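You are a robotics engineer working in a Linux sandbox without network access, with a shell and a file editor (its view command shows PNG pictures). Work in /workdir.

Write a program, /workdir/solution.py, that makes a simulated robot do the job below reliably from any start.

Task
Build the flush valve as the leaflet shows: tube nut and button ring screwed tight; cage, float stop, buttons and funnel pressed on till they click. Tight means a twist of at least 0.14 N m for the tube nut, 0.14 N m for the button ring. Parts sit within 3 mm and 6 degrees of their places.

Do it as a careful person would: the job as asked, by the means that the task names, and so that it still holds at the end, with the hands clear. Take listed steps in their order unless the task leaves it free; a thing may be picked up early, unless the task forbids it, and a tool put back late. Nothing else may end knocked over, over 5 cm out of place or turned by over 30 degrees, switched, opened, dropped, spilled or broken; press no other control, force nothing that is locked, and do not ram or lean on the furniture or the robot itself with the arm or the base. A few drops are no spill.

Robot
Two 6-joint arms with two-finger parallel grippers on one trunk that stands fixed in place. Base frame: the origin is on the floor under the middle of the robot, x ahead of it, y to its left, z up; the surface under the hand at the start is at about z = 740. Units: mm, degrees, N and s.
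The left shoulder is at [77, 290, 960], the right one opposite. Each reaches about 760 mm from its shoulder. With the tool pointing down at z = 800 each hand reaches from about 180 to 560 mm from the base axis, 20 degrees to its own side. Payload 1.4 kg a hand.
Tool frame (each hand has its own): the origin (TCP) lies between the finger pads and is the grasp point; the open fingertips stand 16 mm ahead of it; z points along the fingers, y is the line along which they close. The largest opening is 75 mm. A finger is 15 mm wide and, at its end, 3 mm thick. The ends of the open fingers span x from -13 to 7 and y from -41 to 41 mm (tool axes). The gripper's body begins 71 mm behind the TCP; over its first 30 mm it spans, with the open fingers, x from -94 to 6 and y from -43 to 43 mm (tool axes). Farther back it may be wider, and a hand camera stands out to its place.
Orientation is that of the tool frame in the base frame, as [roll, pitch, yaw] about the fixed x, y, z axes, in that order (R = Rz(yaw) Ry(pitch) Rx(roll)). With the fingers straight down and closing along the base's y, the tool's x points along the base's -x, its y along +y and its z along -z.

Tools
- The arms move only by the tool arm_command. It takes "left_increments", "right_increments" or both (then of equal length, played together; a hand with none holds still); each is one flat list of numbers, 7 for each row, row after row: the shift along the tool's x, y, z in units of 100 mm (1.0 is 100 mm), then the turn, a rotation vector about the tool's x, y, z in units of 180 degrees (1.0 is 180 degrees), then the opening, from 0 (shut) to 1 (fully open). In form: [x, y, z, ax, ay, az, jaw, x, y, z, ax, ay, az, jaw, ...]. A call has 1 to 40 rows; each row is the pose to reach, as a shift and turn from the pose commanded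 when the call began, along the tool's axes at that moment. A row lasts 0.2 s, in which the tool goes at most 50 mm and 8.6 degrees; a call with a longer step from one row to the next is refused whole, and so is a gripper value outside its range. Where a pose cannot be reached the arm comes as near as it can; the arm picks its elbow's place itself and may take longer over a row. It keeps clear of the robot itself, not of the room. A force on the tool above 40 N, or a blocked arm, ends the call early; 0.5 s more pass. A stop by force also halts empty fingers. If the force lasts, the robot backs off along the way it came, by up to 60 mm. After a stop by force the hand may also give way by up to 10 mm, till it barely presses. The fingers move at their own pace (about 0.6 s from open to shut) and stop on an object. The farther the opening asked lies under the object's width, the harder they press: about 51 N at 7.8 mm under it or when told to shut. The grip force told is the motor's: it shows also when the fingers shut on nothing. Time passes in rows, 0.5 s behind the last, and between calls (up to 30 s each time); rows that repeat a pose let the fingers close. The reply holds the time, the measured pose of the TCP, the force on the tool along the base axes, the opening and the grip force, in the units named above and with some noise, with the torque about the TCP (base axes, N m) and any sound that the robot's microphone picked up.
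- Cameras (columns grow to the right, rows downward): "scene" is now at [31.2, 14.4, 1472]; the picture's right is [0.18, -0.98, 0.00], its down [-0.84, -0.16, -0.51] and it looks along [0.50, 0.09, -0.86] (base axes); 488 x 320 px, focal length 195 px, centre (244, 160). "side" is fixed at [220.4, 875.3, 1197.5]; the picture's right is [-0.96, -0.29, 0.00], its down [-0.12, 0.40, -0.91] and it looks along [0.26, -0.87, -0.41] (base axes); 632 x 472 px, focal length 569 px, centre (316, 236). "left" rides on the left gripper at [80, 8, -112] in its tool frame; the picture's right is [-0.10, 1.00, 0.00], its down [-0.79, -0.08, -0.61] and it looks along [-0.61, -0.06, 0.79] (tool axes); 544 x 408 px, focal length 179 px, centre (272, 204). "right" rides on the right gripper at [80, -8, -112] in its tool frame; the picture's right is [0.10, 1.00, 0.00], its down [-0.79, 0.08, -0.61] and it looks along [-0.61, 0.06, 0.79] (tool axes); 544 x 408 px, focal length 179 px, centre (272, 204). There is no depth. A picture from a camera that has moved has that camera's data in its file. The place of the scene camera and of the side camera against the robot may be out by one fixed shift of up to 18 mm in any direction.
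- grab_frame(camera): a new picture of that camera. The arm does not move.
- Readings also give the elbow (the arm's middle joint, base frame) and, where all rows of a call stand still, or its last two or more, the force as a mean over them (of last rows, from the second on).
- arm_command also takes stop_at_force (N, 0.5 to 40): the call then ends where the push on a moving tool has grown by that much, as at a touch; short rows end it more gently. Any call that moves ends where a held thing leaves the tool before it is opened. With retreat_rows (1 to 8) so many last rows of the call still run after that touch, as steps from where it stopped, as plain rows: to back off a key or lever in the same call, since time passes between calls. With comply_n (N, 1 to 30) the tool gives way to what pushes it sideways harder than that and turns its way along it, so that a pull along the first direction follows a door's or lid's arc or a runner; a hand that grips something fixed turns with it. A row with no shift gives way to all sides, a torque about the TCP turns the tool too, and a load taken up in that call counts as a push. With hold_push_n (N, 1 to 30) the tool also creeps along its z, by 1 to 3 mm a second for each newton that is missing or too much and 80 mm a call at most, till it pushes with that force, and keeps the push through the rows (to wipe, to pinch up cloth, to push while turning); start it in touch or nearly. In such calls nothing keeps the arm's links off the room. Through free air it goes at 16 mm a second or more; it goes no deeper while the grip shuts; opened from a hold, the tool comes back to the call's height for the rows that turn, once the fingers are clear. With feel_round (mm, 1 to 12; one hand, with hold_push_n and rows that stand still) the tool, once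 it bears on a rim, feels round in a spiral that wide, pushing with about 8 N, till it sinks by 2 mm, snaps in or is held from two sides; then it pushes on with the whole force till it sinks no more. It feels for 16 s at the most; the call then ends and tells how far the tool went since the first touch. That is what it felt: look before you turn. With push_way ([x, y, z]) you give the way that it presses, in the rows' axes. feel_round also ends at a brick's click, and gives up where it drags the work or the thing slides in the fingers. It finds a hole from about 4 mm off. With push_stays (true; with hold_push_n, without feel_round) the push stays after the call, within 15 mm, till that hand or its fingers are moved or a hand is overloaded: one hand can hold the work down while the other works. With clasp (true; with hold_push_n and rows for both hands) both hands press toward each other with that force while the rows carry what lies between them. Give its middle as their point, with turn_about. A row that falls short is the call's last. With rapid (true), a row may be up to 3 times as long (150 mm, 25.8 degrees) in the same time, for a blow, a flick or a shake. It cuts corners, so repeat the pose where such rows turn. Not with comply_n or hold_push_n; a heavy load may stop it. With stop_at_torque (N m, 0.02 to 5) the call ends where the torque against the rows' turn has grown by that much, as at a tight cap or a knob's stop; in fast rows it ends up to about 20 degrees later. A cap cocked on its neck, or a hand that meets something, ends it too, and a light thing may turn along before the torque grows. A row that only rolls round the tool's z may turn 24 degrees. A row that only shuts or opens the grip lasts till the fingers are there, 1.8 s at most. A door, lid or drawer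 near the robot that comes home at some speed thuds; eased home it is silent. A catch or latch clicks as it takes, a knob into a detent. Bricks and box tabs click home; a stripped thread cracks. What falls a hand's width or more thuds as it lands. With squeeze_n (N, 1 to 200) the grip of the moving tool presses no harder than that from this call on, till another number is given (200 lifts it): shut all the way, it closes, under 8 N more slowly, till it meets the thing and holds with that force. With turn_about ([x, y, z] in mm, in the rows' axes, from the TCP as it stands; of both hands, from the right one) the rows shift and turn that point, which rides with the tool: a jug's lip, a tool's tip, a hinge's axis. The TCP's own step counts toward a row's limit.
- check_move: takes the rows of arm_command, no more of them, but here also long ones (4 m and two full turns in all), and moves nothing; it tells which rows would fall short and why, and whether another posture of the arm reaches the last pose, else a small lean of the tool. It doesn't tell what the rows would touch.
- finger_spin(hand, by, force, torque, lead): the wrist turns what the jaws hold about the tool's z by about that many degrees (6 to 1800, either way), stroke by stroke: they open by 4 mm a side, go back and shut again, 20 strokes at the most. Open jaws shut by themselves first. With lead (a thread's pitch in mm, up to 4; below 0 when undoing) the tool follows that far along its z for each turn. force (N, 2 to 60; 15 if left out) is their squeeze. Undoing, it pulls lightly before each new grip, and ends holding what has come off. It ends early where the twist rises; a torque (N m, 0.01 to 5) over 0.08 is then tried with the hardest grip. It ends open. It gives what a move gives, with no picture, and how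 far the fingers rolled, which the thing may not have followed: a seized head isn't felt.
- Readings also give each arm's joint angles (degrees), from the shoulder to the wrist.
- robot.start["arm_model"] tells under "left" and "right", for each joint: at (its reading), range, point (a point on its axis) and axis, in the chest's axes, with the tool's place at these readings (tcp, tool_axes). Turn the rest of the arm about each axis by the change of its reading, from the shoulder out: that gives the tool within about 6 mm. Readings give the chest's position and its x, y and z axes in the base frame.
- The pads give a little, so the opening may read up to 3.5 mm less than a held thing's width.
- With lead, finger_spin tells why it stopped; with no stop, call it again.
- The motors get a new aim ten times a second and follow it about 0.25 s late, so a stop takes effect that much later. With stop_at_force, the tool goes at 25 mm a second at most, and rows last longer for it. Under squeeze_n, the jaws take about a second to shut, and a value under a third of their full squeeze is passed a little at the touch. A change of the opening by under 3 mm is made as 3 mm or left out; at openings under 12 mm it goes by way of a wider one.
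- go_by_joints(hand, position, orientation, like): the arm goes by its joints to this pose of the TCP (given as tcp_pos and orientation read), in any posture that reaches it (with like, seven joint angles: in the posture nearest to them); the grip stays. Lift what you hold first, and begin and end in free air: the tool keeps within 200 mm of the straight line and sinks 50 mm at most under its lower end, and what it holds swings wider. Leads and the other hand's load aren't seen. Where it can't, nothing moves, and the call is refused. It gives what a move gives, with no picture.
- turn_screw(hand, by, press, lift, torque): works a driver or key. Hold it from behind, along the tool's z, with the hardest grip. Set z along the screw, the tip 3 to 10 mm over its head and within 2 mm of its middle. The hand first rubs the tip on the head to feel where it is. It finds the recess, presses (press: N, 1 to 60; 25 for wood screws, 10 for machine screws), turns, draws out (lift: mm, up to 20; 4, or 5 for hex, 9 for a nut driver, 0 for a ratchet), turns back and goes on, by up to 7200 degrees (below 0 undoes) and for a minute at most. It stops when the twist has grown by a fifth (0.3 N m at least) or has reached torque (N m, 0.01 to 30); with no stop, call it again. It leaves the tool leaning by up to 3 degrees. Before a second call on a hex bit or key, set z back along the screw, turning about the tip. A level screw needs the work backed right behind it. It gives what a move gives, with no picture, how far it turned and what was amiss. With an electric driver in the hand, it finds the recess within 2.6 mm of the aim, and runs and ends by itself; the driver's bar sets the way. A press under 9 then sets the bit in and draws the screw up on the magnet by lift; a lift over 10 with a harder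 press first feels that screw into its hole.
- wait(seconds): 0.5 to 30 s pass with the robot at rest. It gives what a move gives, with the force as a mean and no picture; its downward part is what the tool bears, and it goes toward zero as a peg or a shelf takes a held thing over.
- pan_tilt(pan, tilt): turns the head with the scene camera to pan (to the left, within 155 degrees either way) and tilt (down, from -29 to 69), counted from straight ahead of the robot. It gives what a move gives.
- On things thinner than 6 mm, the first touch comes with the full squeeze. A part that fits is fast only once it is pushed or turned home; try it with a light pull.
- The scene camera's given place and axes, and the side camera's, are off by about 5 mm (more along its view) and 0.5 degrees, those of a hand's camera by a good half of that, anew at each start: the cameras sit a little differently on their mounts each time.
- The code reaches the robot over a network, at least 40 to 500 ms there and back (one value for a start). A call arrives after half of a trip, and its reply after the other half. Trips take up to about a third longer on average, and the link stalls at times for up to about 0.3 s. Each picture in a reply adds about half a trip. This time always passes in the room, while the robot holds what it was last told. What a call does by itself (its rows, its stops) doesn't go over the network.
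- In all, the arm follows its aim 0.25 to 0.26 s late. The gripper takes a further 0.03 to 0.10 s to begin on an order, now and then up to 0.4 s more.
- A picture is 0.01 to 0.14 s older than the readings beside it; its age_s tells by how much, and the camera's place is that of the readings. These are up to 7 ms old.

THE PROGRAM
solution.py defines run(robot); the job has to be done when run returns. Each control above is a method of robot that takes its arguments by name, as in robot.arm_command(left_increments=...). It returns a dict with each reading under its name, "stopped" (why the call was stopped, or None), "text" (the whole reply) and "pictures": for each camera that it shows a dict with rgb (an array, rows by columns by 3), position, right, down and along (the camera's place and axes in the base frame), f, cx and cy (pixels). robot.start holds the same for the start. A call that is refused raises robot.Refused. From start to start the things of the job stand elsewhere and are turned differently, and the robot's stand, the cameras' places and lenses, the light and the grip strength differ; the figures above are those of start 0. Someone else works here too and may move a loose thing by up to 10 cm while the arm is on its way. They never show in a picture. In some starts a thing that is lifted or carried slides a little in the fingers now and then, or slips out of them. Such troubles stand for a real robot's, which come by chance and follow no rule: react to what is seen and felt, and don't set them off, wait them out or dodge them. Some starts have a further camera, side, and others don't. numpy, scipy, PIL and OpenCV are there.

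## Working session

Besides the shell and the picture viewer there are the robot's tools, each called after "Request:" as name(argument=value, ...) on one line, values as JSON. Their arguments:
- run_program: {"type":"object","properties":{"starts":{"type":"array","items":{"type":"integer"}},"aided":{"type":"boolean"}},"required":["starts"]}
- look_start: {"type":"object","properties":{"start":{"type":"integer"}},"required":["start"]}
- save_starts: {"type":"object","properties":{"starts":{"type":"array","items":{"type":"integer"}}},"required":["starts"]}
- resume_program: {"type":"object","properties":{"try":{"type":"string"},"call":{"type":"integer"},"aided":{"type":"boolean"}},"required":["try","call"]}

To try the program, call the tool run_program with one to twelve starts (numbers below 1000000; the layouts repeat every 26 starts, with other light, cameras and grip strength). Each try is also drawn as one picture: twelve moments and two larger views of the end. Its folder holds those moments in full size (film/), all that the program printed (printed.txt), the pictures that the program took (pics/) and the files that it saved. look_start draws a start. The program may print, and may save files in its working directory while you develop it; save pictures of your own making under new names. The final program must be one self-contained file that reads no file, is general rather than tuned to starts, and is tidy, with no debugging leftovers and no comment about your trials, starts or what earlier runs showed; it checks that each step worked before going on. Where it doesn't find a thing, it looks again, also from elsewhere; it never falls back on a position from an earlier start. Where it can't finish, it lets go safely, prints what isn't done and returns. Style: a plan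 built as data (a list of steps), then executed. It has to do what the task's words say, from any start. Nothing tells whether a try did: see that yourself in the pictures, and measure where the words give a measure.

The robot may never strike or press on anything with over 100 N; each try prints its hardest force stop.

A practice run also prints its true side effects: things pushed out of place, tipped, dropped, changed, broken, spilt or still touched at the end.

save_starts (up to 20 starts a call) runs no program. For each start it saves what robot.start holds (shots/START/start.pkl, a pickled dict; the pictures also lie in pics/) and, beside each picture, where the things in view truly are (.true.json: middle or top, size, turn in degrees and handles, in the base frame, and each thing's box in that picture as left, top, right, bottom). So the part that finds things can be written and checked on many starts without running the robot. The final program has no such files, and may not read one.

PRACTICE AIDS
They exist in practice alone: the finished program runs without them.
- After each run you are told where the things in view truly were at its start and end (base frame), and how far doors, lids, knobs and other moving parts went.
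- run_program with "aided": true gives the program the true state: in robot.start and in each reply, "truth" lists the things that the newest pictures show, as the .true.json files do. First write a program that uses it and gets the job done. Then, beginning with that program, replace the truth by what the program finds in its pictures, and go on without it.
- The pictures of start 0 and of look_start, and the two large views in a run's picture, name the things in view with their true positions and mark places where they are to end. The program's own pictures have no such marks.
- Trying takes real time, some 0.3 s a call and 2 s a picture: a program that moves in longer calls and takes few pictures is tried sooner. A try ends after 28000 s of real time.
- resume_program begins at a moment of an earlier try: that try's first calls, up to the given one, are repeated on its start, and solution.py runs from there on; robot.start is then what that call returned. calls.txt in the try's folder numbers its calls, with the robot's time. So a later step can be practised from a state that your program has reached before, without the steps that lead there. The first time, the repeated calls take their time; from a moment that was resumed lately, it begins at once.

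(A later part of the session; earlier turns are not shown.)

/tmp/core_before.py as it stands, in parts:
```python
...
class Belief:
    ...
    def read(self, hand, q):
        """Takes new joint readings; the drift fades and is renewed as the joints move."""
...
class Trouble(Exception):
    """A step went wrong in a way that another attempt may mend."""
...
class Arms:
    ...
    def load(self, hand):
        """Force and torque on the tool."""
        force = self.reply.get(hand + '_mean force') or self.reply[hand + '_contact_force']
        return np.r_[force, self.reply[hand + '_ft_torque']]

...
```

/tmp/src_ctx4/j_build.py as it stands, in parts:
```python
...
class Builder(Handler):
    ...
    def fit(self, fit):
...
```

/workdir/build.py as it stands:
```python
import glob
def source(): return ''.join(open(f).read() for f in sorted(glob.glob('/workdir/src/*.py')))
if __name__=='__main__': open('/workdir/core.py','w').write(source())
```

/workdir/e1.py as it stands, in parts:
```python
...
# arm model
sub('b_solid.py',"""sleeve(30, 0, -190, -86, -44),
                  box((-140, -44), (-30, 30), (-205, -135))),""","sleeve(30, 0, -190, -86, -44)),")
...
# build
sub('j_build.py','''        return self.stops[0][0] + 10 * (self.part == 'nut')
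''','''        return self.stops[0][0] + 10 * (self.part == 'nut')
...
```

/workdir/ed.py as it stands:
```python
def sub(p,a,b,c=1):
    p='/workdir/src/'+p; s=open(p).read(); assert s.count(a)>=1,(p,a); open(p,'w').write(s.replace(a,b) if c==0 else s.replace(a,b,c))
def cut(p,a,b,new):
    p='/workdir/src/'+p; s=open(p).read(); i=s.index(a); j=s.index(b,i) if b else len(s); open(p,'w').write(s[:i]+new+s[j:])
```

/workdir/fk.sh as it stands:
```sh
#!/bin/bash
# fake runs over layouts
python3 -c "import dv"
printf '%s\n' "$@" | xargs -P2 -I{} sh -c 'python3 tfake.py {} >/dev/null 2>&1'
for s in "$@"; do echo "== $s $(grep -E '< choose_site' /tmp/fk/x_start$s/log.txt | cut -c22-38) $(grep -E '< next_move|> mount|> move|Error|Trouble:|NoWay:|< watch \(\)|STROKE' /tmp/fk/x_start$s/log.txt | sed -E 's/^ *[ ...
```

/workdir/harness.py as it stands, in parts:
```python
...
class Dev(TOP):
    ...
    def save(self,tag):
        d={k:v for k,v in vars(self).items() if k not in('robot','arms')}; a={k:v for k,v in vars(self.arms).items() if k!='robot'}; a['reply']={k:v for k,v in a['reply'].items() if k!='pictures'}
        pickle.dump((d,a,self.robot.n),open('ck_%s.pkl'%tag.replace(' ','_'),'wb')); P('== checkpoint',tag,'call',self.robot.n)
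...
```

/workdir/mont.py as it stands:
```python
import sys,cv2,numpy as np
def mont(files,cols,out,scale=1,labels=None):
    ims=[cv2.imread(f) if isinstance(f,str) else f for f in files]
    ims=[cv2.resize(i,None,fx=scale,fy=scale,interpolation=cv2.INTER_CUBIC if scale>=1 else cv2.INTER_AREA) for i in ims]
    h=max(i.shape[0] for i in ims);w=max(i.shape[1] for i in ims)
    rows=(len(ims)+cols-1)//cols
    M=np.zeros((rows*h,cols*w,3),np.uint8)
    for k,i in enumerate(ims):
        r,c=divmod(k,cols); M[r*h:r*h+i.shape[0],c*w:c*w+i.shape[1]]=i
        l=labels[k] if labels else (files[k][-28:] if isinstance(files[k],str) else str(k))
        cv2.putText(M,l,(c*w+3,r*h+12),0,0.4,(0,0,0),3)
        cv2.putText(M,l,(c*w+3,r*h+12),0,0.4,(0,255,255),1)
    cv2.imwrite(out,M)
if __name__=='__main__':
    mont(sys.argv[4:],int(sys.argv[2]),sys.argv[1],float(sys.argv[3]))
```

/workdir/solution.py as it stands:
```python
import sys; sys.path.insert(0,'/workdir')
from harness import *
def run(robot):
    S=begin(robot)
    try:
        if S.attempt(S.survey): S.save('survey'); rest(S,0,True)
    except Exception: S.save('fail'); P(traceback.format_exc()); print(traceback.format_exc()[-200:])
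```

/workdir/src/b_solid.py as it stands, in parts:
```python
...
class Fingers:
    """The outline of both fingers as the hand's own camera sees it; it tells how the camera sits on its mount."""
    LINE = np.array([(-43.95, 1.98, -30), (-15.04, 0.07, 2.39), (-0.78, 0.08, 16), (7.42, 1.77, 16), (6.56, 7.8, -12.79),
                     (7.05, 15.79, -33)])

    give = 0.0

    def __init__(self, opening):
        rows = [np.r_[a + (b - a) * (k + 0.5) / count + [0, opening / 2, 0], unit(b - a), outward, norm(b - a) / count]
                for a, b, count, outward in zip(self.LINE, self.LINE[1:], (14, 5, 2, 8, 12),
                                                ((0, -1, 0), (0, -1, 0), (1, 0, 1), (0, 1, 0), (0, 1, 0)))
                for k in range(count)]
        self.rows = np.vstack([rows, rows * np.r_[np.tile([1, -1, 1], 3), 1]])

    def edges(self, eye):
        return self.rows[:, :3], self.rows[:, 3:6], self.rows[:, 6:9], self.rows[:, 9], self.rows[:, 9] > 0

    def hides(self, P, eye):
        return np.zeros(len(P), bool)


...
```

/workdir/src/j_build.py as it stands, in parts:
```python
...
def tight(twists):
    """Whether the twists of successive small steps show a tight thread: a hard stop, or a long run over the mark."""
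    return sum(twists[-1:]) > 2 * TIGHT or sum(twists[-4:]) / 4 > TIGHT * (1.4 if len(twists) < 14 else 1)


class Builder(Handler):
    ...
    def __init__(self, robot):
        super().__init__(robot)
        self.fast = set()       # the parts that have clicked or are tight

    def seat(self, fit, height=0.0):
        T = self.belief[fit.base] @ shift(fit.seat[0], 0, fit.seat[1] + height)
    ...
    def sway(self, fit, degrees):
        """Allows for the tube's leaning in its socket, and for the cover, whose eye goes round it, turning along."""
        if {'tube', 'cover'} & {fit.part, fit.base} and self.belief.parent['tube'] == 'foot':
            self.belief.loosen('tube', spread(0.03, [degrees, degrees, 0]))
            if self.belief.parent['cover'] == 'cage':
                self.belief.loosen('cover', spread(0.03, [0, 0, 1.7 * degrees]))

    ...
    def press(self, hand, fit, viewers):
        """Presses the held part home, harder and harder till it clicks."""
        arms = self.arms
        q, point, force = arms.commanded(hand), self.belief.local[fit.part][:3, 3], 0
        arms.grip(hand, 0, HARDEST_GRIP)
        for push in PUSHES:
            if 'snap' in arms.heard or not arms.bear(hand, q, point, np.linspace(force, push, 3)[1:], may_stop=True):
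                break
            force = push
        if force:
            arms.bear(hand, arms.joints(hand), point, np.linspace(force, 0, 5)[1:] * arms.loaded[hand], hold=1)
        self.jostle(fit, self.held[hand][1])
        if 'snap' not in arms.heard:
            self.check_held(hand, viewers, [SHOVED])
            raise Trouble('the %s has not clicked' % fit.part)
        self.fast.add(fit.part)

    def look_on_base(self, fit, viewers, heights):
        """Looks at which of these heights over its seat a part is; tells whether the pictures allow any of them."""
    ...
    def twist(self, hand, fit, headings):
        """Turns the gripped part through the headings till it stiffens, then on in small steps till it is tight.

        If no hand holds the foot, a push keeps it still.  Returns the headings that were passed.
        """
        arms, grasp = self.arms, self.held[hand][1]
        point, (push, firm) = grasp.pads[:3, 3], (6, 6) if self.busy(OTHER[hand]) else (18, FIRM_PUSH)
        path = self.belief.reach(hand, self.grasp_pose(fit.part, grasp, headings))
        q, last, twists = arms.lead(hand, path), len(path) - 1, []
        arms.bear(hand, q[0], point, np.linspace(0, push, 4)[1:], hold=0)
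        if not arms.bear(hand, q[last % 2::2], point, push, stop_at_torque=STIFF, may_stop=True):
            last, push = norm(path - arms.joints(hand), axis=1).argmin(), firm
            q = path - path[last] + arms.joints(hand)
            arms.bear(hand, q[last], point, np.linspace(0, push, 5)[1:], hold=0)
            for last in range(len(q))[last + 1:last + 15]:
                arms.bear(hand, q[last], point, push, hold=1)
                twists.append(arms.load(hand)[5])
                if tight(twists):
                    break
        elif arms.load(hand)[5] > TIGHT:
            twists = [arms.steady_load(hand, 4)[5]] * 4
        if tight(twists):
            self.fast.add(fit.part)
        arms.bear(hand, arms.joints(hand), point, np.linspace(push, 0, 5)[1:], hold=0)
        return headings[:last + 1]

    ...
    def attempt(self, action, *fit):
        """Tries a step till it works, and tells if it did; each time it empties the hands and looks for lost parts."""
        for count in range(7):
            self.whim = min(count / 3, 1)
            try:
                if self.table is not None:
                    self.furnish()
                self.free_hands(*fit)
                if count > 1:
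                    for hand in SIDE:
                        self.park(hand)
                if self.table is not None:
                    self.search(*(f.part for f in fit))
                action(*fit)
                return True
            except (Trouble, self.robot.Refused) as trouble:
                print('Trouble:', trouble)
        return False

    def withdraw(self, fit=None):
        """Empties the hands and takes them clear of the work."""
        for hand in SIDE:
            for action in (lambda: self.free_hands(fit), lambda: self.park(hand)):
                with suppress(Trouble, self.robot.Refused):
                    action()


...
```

```bash
cd /workdir && python3 - <<'E'
from ed import *
sub('b_solid.py','''(7.42, 1.77, 16), (6.56, 7.8, -12.79),
                     (7.05, 15.79, -33)])

    give''','''(7.42, 1.77, 16),
                     (6.56, 7.8, -12.79), (7.05, 15.79, -33)])
    give''')
E
python3 -c "import dv"; cat > same.py <<'E'
import ast,sys
def d(p):
    t=ast.parse(open(p).read())
    for n in ast.walk(t):
        if isinstance(n,(ast.FunctionDef,ast.ClassDef,ast.Module)) and ast.get_docstring(n): n.body=n.body[1:]
    return ast.dump(t)
print('same' if d(sys.argv[1])==d(sys.argv[2]) else 'DIFFERENT')
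E
python3 same.py core.py /tmp/core_before.py; python3 - <<'E'
import sys; sys.path.insert(0,'/workdir')
from ed import *
sub('j_build.py',"and self.belief.parent['tube'] == 'foot':","and self.belief.parent.get('tube') == 'foot':")
sub('j_build.py',"if self.belief.parent['cover'] == 'cage':","if self.belief.parent.get('cover') == 'cage':")
sub('j_build.py','''        self.fast = set()       # the parts that have clicked or are tight
''','''        self.fast = set()       # the parts that have clicked or are tight
        self.mishaps = Trouble, robot.Refused, LookupError, ValueError      # the last two: a search that comes up empty
''')
sub('j_build.py',"except (Trouble, self.robot.Refused) as trouble:","except self.mishaps as trouble:")
sub('j_build.py',"with suppress(Trouble, self.robot.Refused):","with suppress(*self.mishaps):")
sub('j_build.py','''            raise Trouble('the %s has not clicked' % fit.part)
        self.fast.add(fit.part)
''','''            raise Trouble('the %s has not clicked' % fit.part)
        self.fast.add(fit.part)
        print('The %s has clicked.' % fit.part)
''')
sub('j_build.py','''        if tight(twists):
            self.fast.add(fit.part)
''','''        if tight(twists):
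            self.fast.add(fit.part)
            print('The %s is tight at %.2f N m.' % (fit.part, max(twists)))
''')
E
python3 -c "import dv"; awk 'length>120' core.py; ./fk.sh 7 8 | cut -c1-400; head -12 runs/033_start59/calls.txt
```

```text
same
== 7 T(280,30,740;yaw  |nut  l0T |foot  l10T |tube r25 |nut l-30 STROKE left G(h9.5 l-30) ((75.0), (-30.0)) |seal l-15 |piston r0 |ring float l10 |cage l75T l5 |side float l0 |float stop l5 |cover r10 |button ring r0 STROKE left G(h9.5 l0) ((15.0), (-90.0)) |small button l90T r-40 |large button l5 |funnel r10 
== 8 T(310,45,740;yaw  |seal  l0T |foot  r10T |tube r15 |nut r-25 STROKE left G(h9.5 l-30) ((90.0), (-30.0)) |seal l-15 |piston l5 |ring float l10 |cage l120T r-45T l10 |side float l0 |float stop l5 |cover l10 |button ring r10 STROKE left G(h9.5 l5) ((45.0), (-105.0)) |small button r-40 |large button l15 |funnel r15 
1 2.8 s arm_command
2 6.1 s arm_command
3 7.5 s pan_tilt
4 7.9 s grab_frame
5 11.8 s arm_command
6 12.1 s grab_frame
7 14.5 s arm_command
8 14.8 s grab_frame
9 17.5 s arm_command
10 17.8 s grab_frame
11 20.3 s arm_command
12 20.6 s grab_frame
```

```bash
cd /workdir && head -12 dv.py | cut -c1-200; env | grep -i thread; python3 -c "
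import numpy as np; np.show_config()" | grep -i -E "name|openblas conf" | head; python3 -c "import threadpoolctl" 
```

```text
"""dev helpers"""
import os
os.environ['OMP_NUM_THREADS']=os.environ['OPENBLAS_NUM_THREADS']='1'
import build
if not os.path.exists('/workdir/core.py') or open('/workdir/core.py').read()!=build.source(): open('/workdir/core.py','w').write(build.source())
from core import *
import core,pickle,time,glob,sys
from mont import mont
np.set_printoptions(precision=2,suppress=True,linewidth=170)
NAME={'valve foot':'foot','overflow tube':'tube','tube nut':'nut','valve seal':'seal','valve piston':'piston','ring float':'ring float','valve cage':'cage','side float':'side float','float stop':'floa
def readpose(r,h): return pose(Rotation.from_euler('xyz',r[h+'_orientation'],degrees=True).as_matrix(),r[h+'_tcp_pos'])
def truepose(t):
      "name": "gcc",
      "name": "cython",
      "name": "gcc",
      "name": "scipy-openblas",
      "openblas configuration": "OpenBLAS 0.3.30  USE64BITINT DYNAMIC_ARCH NO_AFFINITY Haswell MAX_THREADS=64",
      "name": "scipy-openblas",
      "openblas configuration": "OpenBLAS 0.3.30  USE64BITINT DYNAMIC_ARCH NO_AFFINITY Haswell MAX_THREADS=64",
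numpy/__config__.py:155: UserWarning: Install `pyyaml` for better output
  warnings.warn("Install `pyyaml` for better output", stacklevel=1)
Traceback (most recent call last):
  File "<string>", line 1, in <module>
    import threadpoolctl
ModuleNotFoundError: No module named 'threadpoolctl'
```

```bash
cd /workdir && cp core.py solution.py && cp core.py sol_v1.py && grep -n -i -E "truth|open\(|import |start[0-9]|trial|debug" solution.py
```

```text
8:from contextlib import suppress
9:from copy import copy
10:from dataclasses import dataclass
11:from functools import cached_property, lru_cache
12:from itertools import islice
14:import cv2
15:import numpy as np
16:from scipy.spatial import ConvexHull
17:from scipy.spatial.transform import Rotation
```

Request:
run_program(starts=[104,105,106,107,108,109,110], aided=false)

```text
start 104: the program ran to its end; ended at 1760 s after 1435 calls; force stops 0; side effects: none; picture: runs/034_start104/film.png
truly, at the start (base frame, mm): valve foot middle [476.0, 56.0, 790.0], turned 112.0 degrees; valve seal middle [358.0, 65.0, 747.0], turned -155.0 degrees; valve piston middle [435.0, 307.0, 774.0], turned -91.0 degrees; ring float middle [594.0, -76.0, 755.0], turned -170.0 degrees; overflow tube middle [491.0, -247.0, 807.0], turned -72.0 degrees; side float middle [372.0, 205.0, 754.0], turned 9.0 degrees; valve cover middle [617.0, -345.0, 755.0], turned -175.0 degrees; tube nut middle [546.0, -171.0, 747.0], turned 103.0 degrees; valve cage middle [533.0, 282.0, 768.0], turned 119.0 degrees; float stop middle [439.0, 440.0, 748.0], turned 47.0 degrees; button ring middle [401.0, -280.0, 747.0], turned 12.0 degrees; large flush button middle [604.0, 68.0, 749.0], turned -151.0 degrees; small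 flush button middle [379.0, -187.0, 747.0], turned -9.0 degrees; overflow funnel middle [730.0, -237.0, 753.0], turned -49.0 degrees
truly, at the end (base frame, mm): valve foot middle [365.0, 49.0, 790.0], turned 67.0 degrees; valve seal middle [362.0, 41.0, 763.0], turned -160.0 degrees; valve piston middle [361.0, 40.0, 804.0], turned 145.0 degrees; ring float middle [362.0, 39.0, 789.0], turned -87.0 degrees; overflow tube middle [387.0, 99.0, 823.0], turned -92.0 degrees; side float middle [342.0, -6.0, 804.0], turned -135.0 degrees; valve cover middle [372.0, 65.0, 864.0], turned 67.0 degrees; tube nut middle [387.0, 99.0, 772.0], turned 134.0 degrees; valve cage middle [362.0, 40.0, 806.0], turned -51.0 degrees; float stop middle [342.0, -6.0, 837.0], turned -79.0 degrees; button ring middle [361.0, 41.0, 870.0], turned 66.0 degrees; large flush button middle [358.0, 32.0, 880.0], turned 135.0 degrees; small flush button middle [366.0, 52.0, 880.0], turned -55.0 degrees; overflow funnel middle [387.0, 99.0, 891.0], turned -37.0 degrees
The nut is tight at 0.43 N m.
Trouble: stopped in row 4 (left hand): the held thing left the tool; the commanded pose is now the measured one
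The cage has clicked.
The float stop has clicked.
The button ring is tight at 0.37 N m.
The small button has clicked.
The large button has clicked.
The funnel has clicked.
The valve is built.

start 105: the program ran to its end; ended at 1520 s after 1019 calls; force stops 0; side effects: none; picture: runs/034_start105/film.png
truly, at the start (base frame, mm): valve foot middle [487.0, -53.0, 790.0], turned 89.0 degrees; valve seal middle [415.0, 79.0, 747.0], turned 35.0 degrees; valve piston middle [589.0, 240.0, 774.0], turned 112.0 degrees; ring float middle [299.0, -40.0, 755.0], turned -25.0 degrees; overflow tube middle [493.0, -258.0, 807.0], turned -94.0 degrees; side float middle [311.0, 207.0, 754.0], turned -119.0 degrees; valve cover middle [301.0, -242.0, 755.0], turned 80.0 degrees; tube nut middle [386.0, -207.0, 747.0], turned 53.0 degrees; valve cage middle [431.0, 199.0, 768.0], turned -107.0 degrees; float stop middle [262.0, 42.0, 748.0], turned -90.0 degrees; button ring middle [440.0, -407.0, 747.0], turned 142.0 degrees; large flush button middle [370.0, -490.0, 749.0], turned 126.0 degrees; small flush button middle [421.0, -80.0, 747.0], turned 78.0 degrees; overflow funnel middle [291.0, -475.0, 753.0], turned 124.0 degrees
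truly, at the end (base frame, mm): valve foot middle [322.0, -52.0, 790.0], turned -101.0 degrees; valve seal middle [324.0, -43.0, 763.0], turned 81.0 degrees; valve piston middle [324.0, -43.0, 804.0], turned -24.0 degrees; ring float middle [324.0, -43.0, 789.0], turned -27.0 degrees; overflow tube middle [312.0, -106.0, 823.0], turned -40.0 degrees; side float middle [334.0, 6.0, 804.0], turned -49.0 degrees; valve cover middle [319.0, -69.0, 864.0], turned -100.0 degrees; tube nut middle [312.0, -106.0, 772.0], turned 27.0 degrees; valve cage middle [324.0, -43.0, 806.0], turned -113.0 degrees; float stop middle [334.0, 6.0, 837.0], turned -80.0 degrees; button ring middle [323.0, -43.0, 870.0], turned 19.0 degrees; large flush button middle [325.0, -33.0, 880.0], turned -47.0 degrees; small flush button middle [321.0, -55.0, 880.0], turned -46.0 degrees; overflow funnel middle [312.0, -106.0, 891.0], turned 156.0 degrees
The nut is tight at 0.44 N m.
The cage has clicked.
The float stop has clicked.
The button ring is tight at 0.37 N m.
The small button has clicked.
The large button has clicked.
The funnel has clicked.
The valve is built.

start 106: the program ran to its end; ended at 1419 s after 1098 calls; force stops 0; side effects: none; picture: runs/034_start106/film.png
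truly, at the start (base frame, mm): valve foot middle [501.0, 58.0, 790.0], turned 161.0 degrees; valve seal middle [329.0, 111.0, 747.0], turned 176.0 degrees; valve piston middle [504.0, 245.0, 774.0], turned 106.0 degrees; ring float middle [606.0, -109.0, 755.0], turned 48.0 degrees; overflow tube middle [543.0, -123.0, 807.0], turned -74.0 degrees; side float middle [376.0, 245.0, 754.0], turned 76.0 degrees; valve cover middle [343.0, -351.0, 755.0], turned -148.0 degrees; tube nut middle [522.0, -46.0, 747.0], turned 155.0 degrees; valve cage middle [335.0, 493.0, 768.0], turned -157.0 degrees; float stop middle [353.0, 186.0, 748.0], turned 99.0 degrees; button ring middle [500.0, -395.0, 747.0], turned 57.0 degrees; large flush button middle [496.0, -106.0, 749.0], turned -70.0 degrees; small flush button middle [320.0, -51.0, 747.0], turned -19.0 degrees; overflow funnel middle [538.0, -195.0, 753.0], turned 26.0 degrees
truly, at the end (base frame, mm): valve foot middle [328.0, -57.0, 790.0], turned -104.0 degrees; valve seal middle [330.0, -48.0, 763.0], turned -148.0 degrees; valve piston middle [330.0, -49.0, 804.0], turned 35.0 degrees; ring float middle [331.0, -49.0, 789.0], turned 72.0 degrees; overflow tube middle [314.0, -111.0, 823.0], turned -13.0 degrees; side float middle [341.0, 0.0, 804.0], turned 73.0 degrees; valve cover middle [324.0, -74.0, 864.0], turned -104.0 degrees; tube nut middle [315.0, -111.0, 772.0], turned -64.0 degrees; valve cage middle [330.0, -49.0, 806.0], turned 86.0 degrees; float stop middle [342.0, 0.0, 837.0], turned 63.0 degrees; button ring middle [330.0, -49.0, 870.0], turned -117.0 degrees; large flush button middle [333.0, -39.0, 880.0], turned -14.0 degrees; small flush button middle [327.0, -60.0, 880.0], turned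 -40.0 degrees; overflow funnel middle [315.0, -111.0, 891.0], turned -99.0 degrees
The nut is tight at 0.38 N m.
The cage has clicked.
The float stop has clicked.
The button ring is tight at 0.34 N m.
The small button has clicked.
The large button has clicked.
The funnel has clicked.
The valve is built.

start 107: the program ran to its end; ended at 1941 s after 1698 calls; force stops 0; side effects: none; picture: runs/034_start107/film.png
truly, at the start (base frame, mm): valve foot middle [502.0, -67.0, 790.0], turned 93.0 degrees; valve seal middle [384.0, -82.0, 747.0], turned 175.0 degrees; valve piston middle [369.0, 361.0, 774.0], turned -18.0 degrees; ring float middle [424.0, 111.0, 755.0], turned 176.0 degrees; overflow tube middle [648.0, -126.0, 807.0], turned -84.0 degrees; side float middle [403.0, 50.0, 754.0], turned -101.0 degrees; valve cover middle [484.0, -453.0, 755.0], turned 52.0 degrees; tube nut middle [633.0, 3.0, 747.0], turned -98.0 degrees; valve cage middle [549.0, 126.0, 768.0], turned -170.0 degrees; float stop middle [721.0, 278.0, 748.0], turned -64.0 degrees; button ring middle [394.0, -179.0, 747.0], turned 67.0 degrees; large flush button middle [675.0, -274.0, 749.0], turned -42.0 degrees; small flush button middle [404.0, 5.0, 747.0], turned 26.0 degrees; overflow funnel middle [503.0, -242.0, 753.0], turned -29.0 degrees
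truly, at the end (base frame, mm): valve foot middle [400.0, 176.0, 790.0], turned 86.0 degrees; valve seal middle [400.0, 167.0, 763.0], turned -42.0 degrees; valve piston middle [400.0, 167.0, 804.0], turned -151.0 degrees; ring float middle [401.0, 167.0, 789.0], turned 60.0 degrees; overflow tube middle [404.0, 231.0, 823.0], turned -48.0 degrees; side float middle [396.0, 117.0, 804.0], turned 147.0 degrees; valve cover middle [401.0, 193.0, 864.0], turned 87.0 degrees; tube nut middle [404.0, 231.0, 772.0], turned -179.0 degrees; valve cage middle [400.0, 167.0, 806.0], turned -72.0 degrees; float stop middle [396.0, 117.0, 837.0], turned -178.0 degrees; button ring middle [400.0, 167.0, 870.0], turned 83.0 degrees; large flush button middle [399.0, 157.0, 880.0], turned -179.0 degrees; small flush button middle [401.0, 179.0, 880.0], turned -122.0 degrees; overflow funnel middle [404.0, 231.0, 891.0], turned -3.0 degrees
The nut is tight at 0.44 N m.
The cage has clicked.
The float stop has clicked.
The button ring is tight at 0.38 N m.
The small button has clicked.
The large button has clicked.
Trouble: the funnel does not go on
The funnel has clicked.
The valve is built.

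start 108: the program ran to its end; ended at 1914 s after 1278 calls; force stops 0; side effects: none; picture: runs/034_start108/film.png
truly, at the start (base frame, mm): valve foot middle [483.0, 337.0, 790.0], turned -88.0 degrees; valve seal middle [261.0, 14.0, 747.0], turned -24.0 degrees; valve piston middle [353.0, 227.0, 774.0], turned 78.0 degrees; ring float middle [468.0, 13.0, 755.0], turned -15.0 degrees; overflow tube middle [466.0, -152.0, 807.0], turned -57.0 degrees; side float middle [620.0, 307.0, 754.0], turned 163.0 degrees; valve cover middle [341.0, -97.0, 755.0], turned -166.0 degrees; tube nut middle [336.0, -363.0, 747.0], turned 164.0 degrees; valve cage middle [350.0, 321.0, 768.0], turned -107.0 degrees; float stop middle [465.0, 81.0, 748.0], turned 170.0 degrees; button ring middle [462.0, -227.0, 747.0], turned 32.0 degrees; large flush button middle [529.0, -103.0, 749.0], turned -143.0 degrees; small flush button middle [511.0, -294.0, 747.0], turned 48.0 degrees; overflow funnel middle [371.0, -252.0, 753.0], turned 130.0 degrees
truly, at the end (base frame, mm): valve foot middle [317.0, 56.0, 790.0], turned 80.0 degrees; valve seal middle [315.0, 48.0, 763.0], turned -2.0 degrees; valve piston middle [316.0, 47.0, 804.0], turned 33.0 degrees; ring float middle [316.0, 48.0, 789.0], turned -110.0 degrees; overflow tube middle [326.0, 111.0, 823.0], turned 14.0 degrees; side float middle [307.0, -2.0, 804.0], turned 0.0 degrees; valve cover middle [320.0, 74.0, 864.0], turned 82.0 degrees; tube nut middle [326.0, 110.0, 772.0], turned 29.0 degrees; valve cage middle [315.0, 47.0, 806.0], turned 4.0 degrees; float stop middle [307.0, -2.0, 837.0], turned 70.0 degrees; button ring middle [316.0, 48.0, 870.0], turned 99.0 degrees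; large flush button middle [315.0, 38.0, 880.0], turned -162.0 degrees; small flush button middle [318.0, 59.0, 880.0], turned -49.0 degrees; overflow funnel middle [326.0, 111.0, 891.0], turned -120.0 degrees
The nut is tight at 0.51 N m.
Trouble: stopped in row 7 (left hand): the held thing left the tool; the commanded pose is now the measured one
The cage has clicked.
Trouble: the left hand does not get round the side float
The float stop has clicked.
The button ring is tight at 0.35 N m.
The small button has clicked.
The large button has clicked.
The funnel has clicked.
The valve is built.

start 109: the program ran to its end; ended at 1630 s after 1158 calls; force stops 0; side effects: valve cage on the floor; picture: runs/034_start109/film.png
truly, at the start (base frame, mm): valve foot middle [539.0, 80.0, 790.0], turned 89.0 degrees; valve seal middle [393.0, 286.0, 747.0], turned 127.0 degrees; valve piston middle [550.0, 372.0, 774.0], turned 162.0 degrees; ring float middle [400.0, 378.0, 755.0], turned 42.0 degrees; overflow tube middle [691.0, -9.0, 807.0], turned -56.0 degrees; side float middle [437.0, 472.0, 754.0], turned 163.0 degrees; valve cover middle [675.0, -260.0, 755.0], turned -179.0 degrees; tube nut middle [552.0, -142.0, 747.0], turned 62.0 degrees; valve cage middle [635.0, 289.0, 768.0], turned -173.0 degrees; float stop middle [365.0, 108.0, 748.0], turned -26.0 degrees; button ring middle [432.0, 41.0, 747.0], turned -7.0 degrees; large flush button middle [619.0, -145.0, 749.0], turned 69.0 degrees; small flush button middle [510.0, -43.0, 747.0], turned 152.0 degrees; overflow funnel middle [547.0, -238.0, 753.0], turned 130.0 degrees
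truly, at the end (base frame, mm): valve foot middle [359.0, -121.0, 790.0], turned -97.0 degrees; valve seal middle [361.0, -113.0, 763.0], turned 18.0 degrees; valve piston middle [360.0, -112.0, 804.0], turned -20.0 degrees; ring float middle [361.0, -113.0, 789.0], turned -10.0 degrees; overflow tube middle [353.0, -176.0, 823.0], turned -33.0 degrees; side float middle [437.0, 472.0, 754.0], turned 163.0 degrees; valve cover middle [675.0, -260.0, 755.0], turned -179.0 degrees; tube nut middle [353.0, -176.0, 772.0], turned -148.0 degrees; valve cage middle [880.0, 1554.0, 29.0], turned 74.0 degrees; float stop middle [365.0, 108.0, 748.0], turned -26.0 degrees; button ring middle [432.0, 41.0, 747.0], turned -7.0 degrees; large flush button middle [619.0, -145.0, 749.0], turned 69.0 degrees; small flush button middle [510.0, -43.0, 747.0], turned 152.0 degrees; overflow funnel middle [547.0, -238.0, 753.0], turned 130.0 degrees
The nut is tight at 0.40 N m.
Trouble: stopped in row 4 (left hand): the held thing left the tool; the commanded pose is now the measured one
Trouble: stopped in row 5 (left hand): the held thing left the tool; the commanded pose is now the measured one
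Trouble: cannot find the cage
Trouble: cannot find the cage
Trouble: cannot find the cage
Trouble: cannot find the cage
Trouble: cannot find the cage
Trouble: cannot find the cage
Not done: cage, side float, float stop, cover, button ring, small button, large button, funnel

start 110: the program ran to its end; ended at 1865 s after 1159 calls; force stops 0; side effects: none; picture: runs/034_start110/film.png
truly, at the start (base frame, mm): valve foot middle [359.0, 18.0, 790.0], turned -31.0 degrees; valve seal middle [486.0, 271.0, 747.0], turned -179.0 degrees; valve piston middle [625.0, 271.0, 774.0], turned 47.0 degrees; ring float middle [501.0, 101.0, 755.0], turned -141.0 degrees; overflow tube middle [447.0, -160.0, 807.0], turned -124.0 degrees; side float middle [417.0, 171.0, 754.0], turned 34.0 degrees; valve cover middle [307.0, -405.0, 755.0], turned -78.0 degrees; tube nut middle [412.0, -108.0, 747.0], turned 64.0 degrees; valve cage middle [638.0, 130.0, 768.0], turned 35.0 degrees; float stop middle [568.0, 214.0, 748.0], turned 12.0 degrees; button ring middle [264.0, -127.0, 747.0], turned -57.0 degrees; large flush button middle [337.0, 161.0, 749.0], turned -155.0 degrees; small flush button middle [322.0, -179.0, 747.0], turned 149.0 degrees; overflow funnel middle [531.0, 27.0, 753.0], turned 148.0 degrees
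truly, at the end (base frame, mm): valve foot middle [334.0, 42.0, 790.0], turned 83.0 degrees; valve seal middle [334.0, 33.0, 763.0], turned -132.0 degrees; valve piston middle [334.0, 32.0, 804.0], turned -50.0 degrees; ring float middle [334.0, 32.0, 789.0], turned 142.0 degrees; overflow tube middle [341.0, 97.0, 823.0], turned -50.0 degrees; side float middle [327.0, -16.0, 804.0], turned -71.0 degrees; valve cover middle [336.0, 59.0, 864.0], turned 82.0 degrees; tube nut middle [341.0, 96.0, 772.0], turned 71.0 degrees; valve cage middle [333.0, 33.0, 806.0], turned 176.0 degrees; float stop middle [327.0, -17.0, 837.0], turned 39.0 degrees; button ring middle [333.0, 33.0, 870.0], turned -8.0 degrees; large flush button middle [331.0, 23.0, 880.0], turned 128.0 degrees; small flush button middle [334.0, 45.0, 880.0], turned -64.0 degrees; overflow funnel middle [341.0, 96.0, 891.0], turned 165.0 degrees
The nut is tight at 0.56 N m.
The cage has clicked.
The float stop has clicked.
The button ring is tight at 0.40 N m.
The small button has clicked.
The large button has clicked.
The funnel has clicked.
The valve is built.
```

```bash
cd /workdir; ls runs/034_start109 runs/034_start109/film; ls runs/034_start109/pics | wc -l; cat runs/034_start109/pics/$(ls runs/034_start109/pics | grep json | sed -n 200p); awk '{print $4}' runs/034_start109/calls.txt | sort | uniq -c; grep -v -E "^[0-9]+ [0-9.]+ s [a-z_]+$" runs/034_start10[489]/calls.txt | head
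```

```text
runs/034_start109:
calls.txt
film
film.png
pics
printed.txt
solution.py

runs/034_start109/film:
00_0s.png
01_30s.png
02_122s.png
03_177s.png
04_255s.png
05_399s.png
06_550s.png
07_843s.png
08_987s.png
09_1156s.png
10_1422s.png
11_1630s.png
1230
{"position": [570.2, -150.4, 924.0], "right": [-0.8146, -0.5766, 0.0621], "down": [-0.5552, 0.8065, 0.2035], "along": [-0.1674, 0.1313, -0.9771], "f": 179.2, "cx": 272.0, "cy": 204.0, "age_s": 0.037}    546 arm_command
    611 grab_frame
      1 pan_tilt
```

View /workdir/runs/034_start109/film.png

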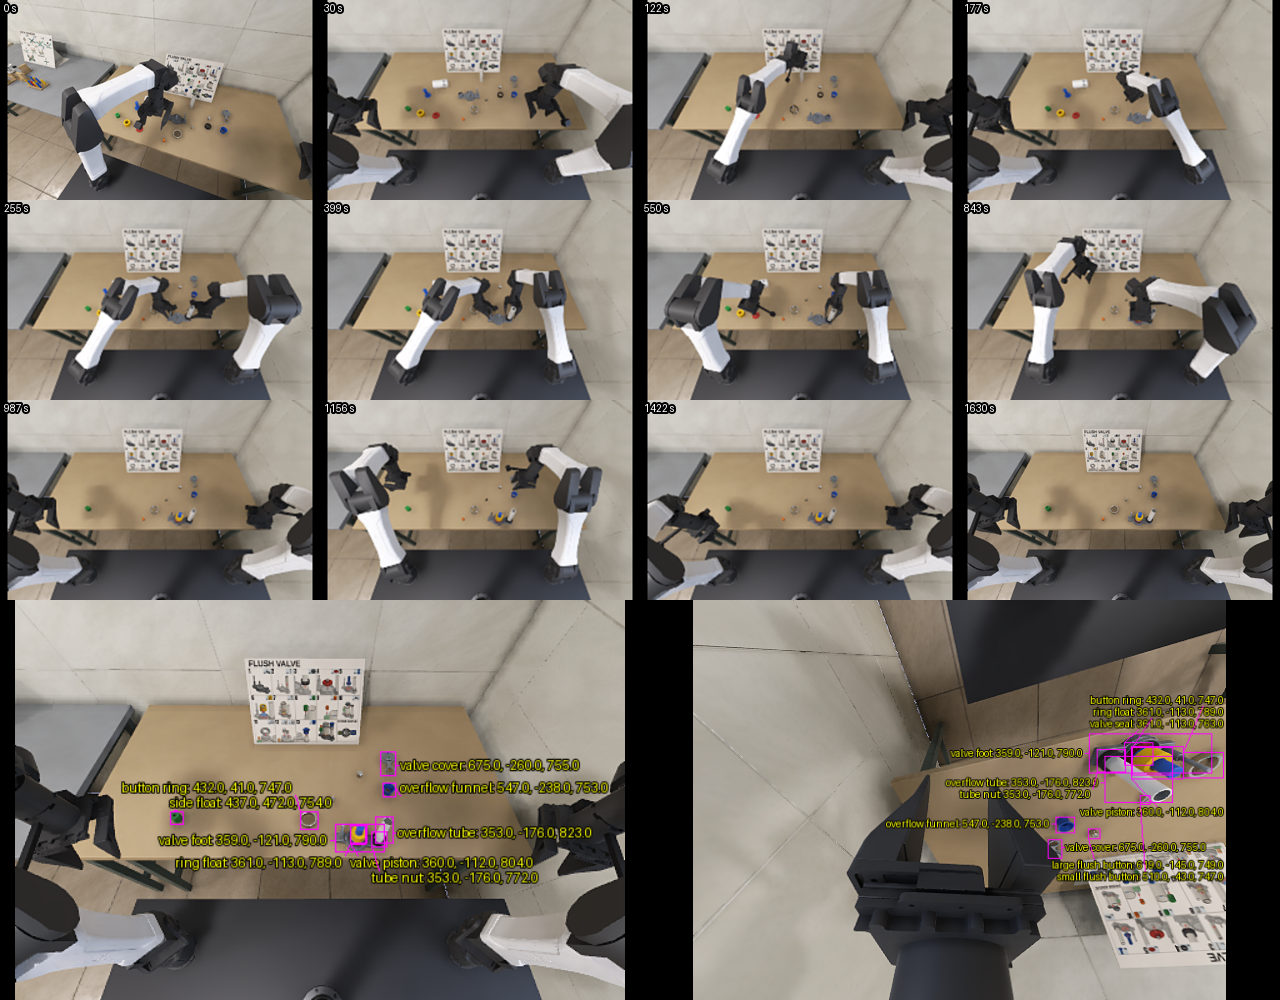

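```bash
cd /workdir && cat > pm.py <<'E'
"""pm.py RUN t0 t1 hand [cols] [width]: montage of the last picture of each stop -> v/a.png"""
import sys,glob,json,os
from PIL import Image,ImageDraw
run,t0,t1,hand=sys.argv[1],float(sys.argv[2]),float(sys.argv[3]),sys.argv[4]
cols=int(sys.argv[5]) if len(sys.argv)>5 else 5; w=int(sys.argv[6]) if len(sys.argv)>6 else 300
C={int(l.split()[0]):(float(l.split()[1]),l.split()[3]) for l in open('runs/%s/calls.txt'%run)}
F={int(os.path.basename(f).split('_')[0]):f for f in glob.glob('runs/%s/pics/*_%s.png'%(run,hand))}
N=[n for n in sorted(F) if n in C and t0<=C[n][0]<=t1 and n+1 not in F]
h=w*3//4; W=Image.new('RGB',(w*cols,h*((len(N)+cols-1)//cols)))
for i,n in enumerate(N):
    m=Image.open(F[n]).rotate(180).resize((w,h)); j=json.load(open(F[n][:-3]+'json')); d=ImageDraw.Draw(m); d.rectangle((0,h-12,w,h),fill='black')
    d.text((2,h-12),'#%d %.0fs %s'%(n,C[n][0],[round(x) for x in j['position']]),fill='yellow'); W.paste(m,(w*(i%cols),h*(i//cols)))
W.save('v/a.png'); print(len(N))
E
python3 pm.py 034_start109 760 900 left
```

```text
23
```

View /workdir/v/a.png

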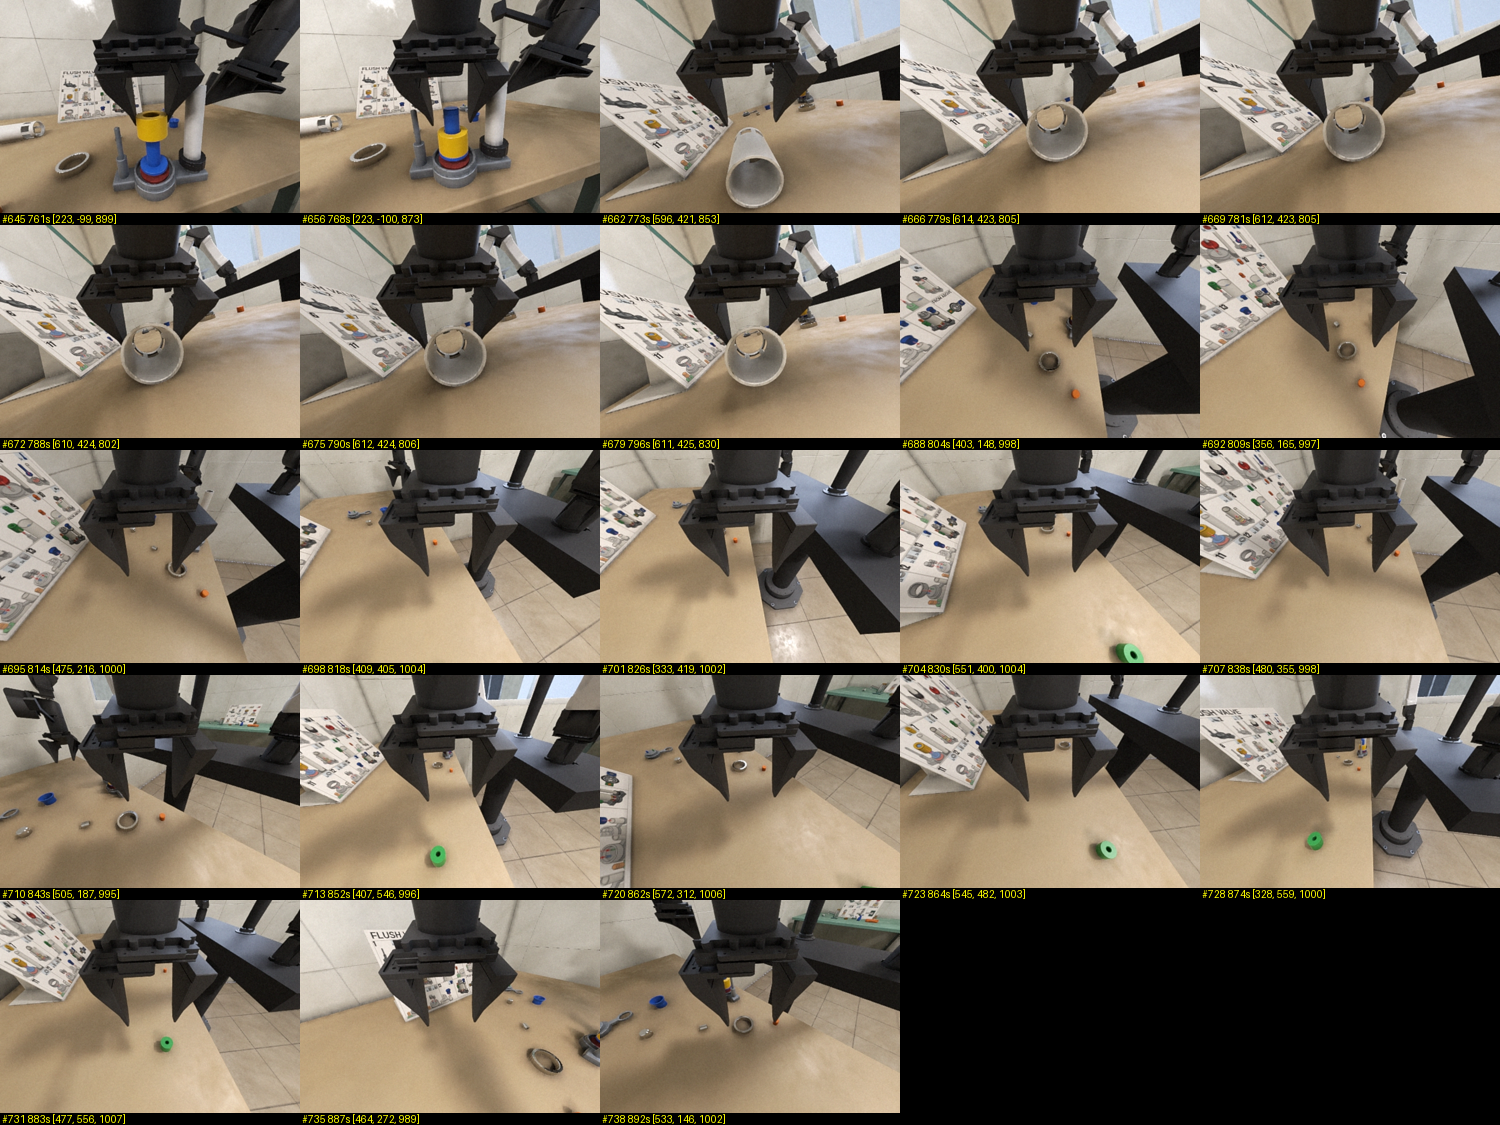

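```bash
cd /workdir && sed -n 676,690p runs/034_start109/calls.txt | tr '\n' ';'; python3 pm.py 034_start109 530 760 left 8 200
```

```text
676 792.8 s arm_command;677 792.9 s grab_frame;678 793.0 s grab_frame;679 795.5 s arm_command;680 795.5 s grab_frame;681 798.7 s arm_command;682 798.7 s grab_frame;683 798.8 s grab_frame;684 800.7 s arm_command;685 800.8 s grab_frame;686 800.9 s grab_frame;687 804.0 s arm_command;688 804.0 s grab_frame;689 804.1 s grab_frame;690 809.1 s arm_command;40
```

View /workdir/v/a.png

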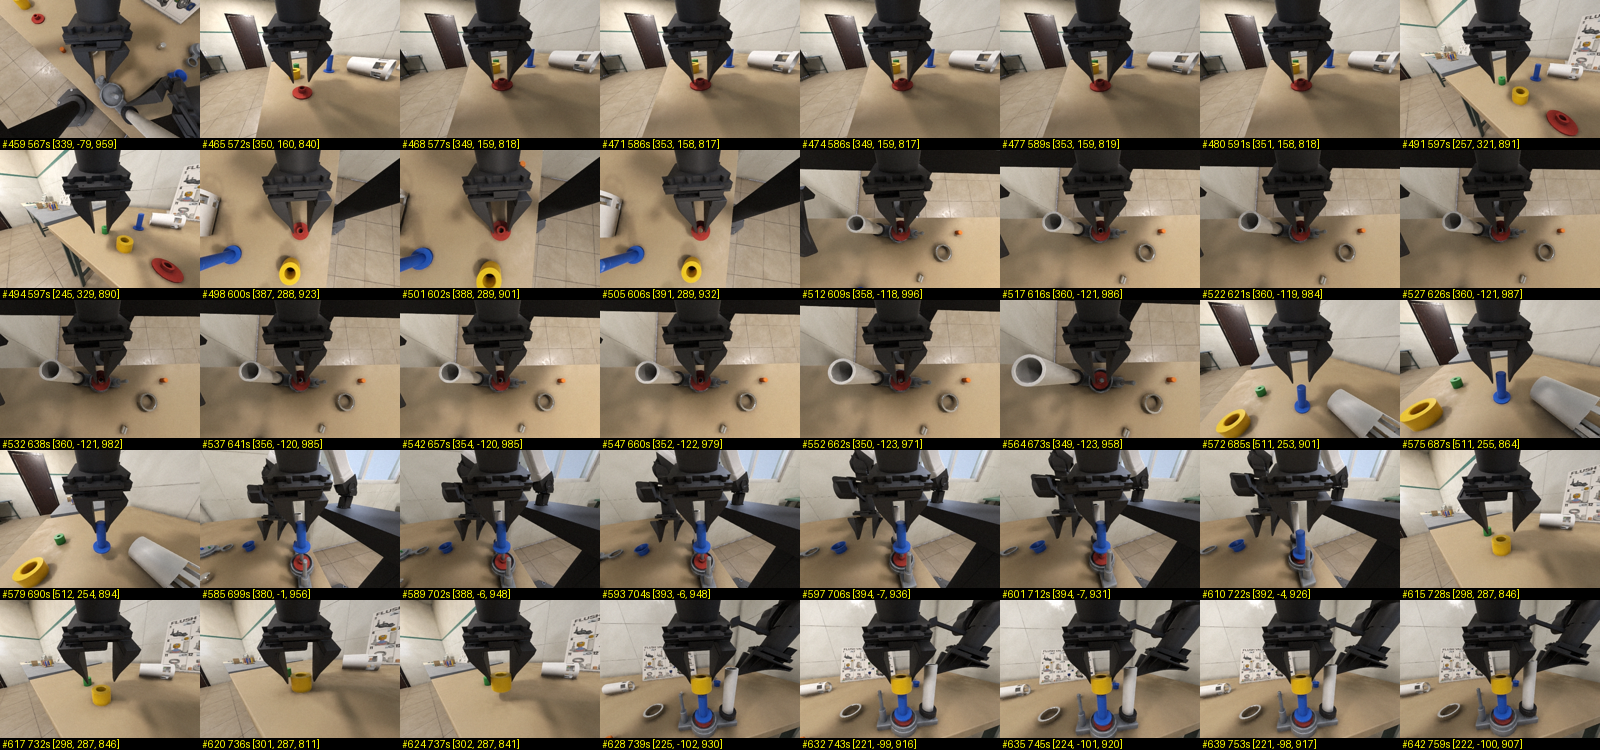

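```bash
cd /workdir && python3 - <<'E'
import glob,os
for run in ['034_start109','034_start104']:
    C={int(l.split()[0]):l.split()[3] for l in open('runs/%s/calls.txt'%run)}
    G=[n for n in C if C[n]=='grab_frame']; P=sorted(int(os.path.basename(f).split('_')[0]) for f in glob.glob('runs/%s/pics/*.png'%run) if not os.path.basename(f).startswith('000'))
    print(len(G),len(P),[ (g,p-g) for k,(g,p) in enumerate(zip(G,P)) if k==0 or p-g!=P[k-1]-G[k-1]][:20])
E
cat runs/034_start104/printed.txt | head -3
```

```text
611 611 [(4, 1), (8, 2), (14, 3), (20, 4), (24, 5), (30, 6), (33, 7), (41, 9), (51, 10), (54, 11), (61, 12), (66, 13), (77, 14), (81, 15), (97, 16), (113, 17), (129, 19), (140, 20), (152, 21), (168, 22)]
682 682 [(4, 1), (8, 2), (14, 3), (19, 4), (23, 5), (29, 6), (32, 7), (35, 8), (45, 9), (48, 10), (55, 11), (59, 12), (65, 13), (74, 14), (79, 15), (88, 16), (93, 17), (95, 18), (110, 19), (123, 20)]
The nut is tight at 0.43 N m.
Trouble: stopped in row 4 (left hand): the held thing left the tool; the commanded pose is now the measured one
The cage has clicked.
```

```bash
cd /workdir && python3 - <<'E'
s=open('pm.py').read()
s=s.replace("""F={int(os.path.basename(f).split('_')[0]):f for f in glob.glob('runs/%s/pics/*_%s.png'%(run,hand))}""","""A=sorted((int(os.path.basename(f).split('_')[0]),f) for f in glob.glob('runs/%s/pics/*.png'%run) if not os.path.basename(f).startswith('000'))
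F={g:f for g,(_,f) in zip([n for n in C if C[n][1]=='grab_frame'],A) if f.endswith(hand+'.png')}""")
open('pm.py','w').write(s)
E
python3 pm.py 034_start104 560 1000 left 10 160; cp v/a.png v/b.png;  python3 pm.py 034_start108 620 1100 left 10 160
```

```text
75
56
```

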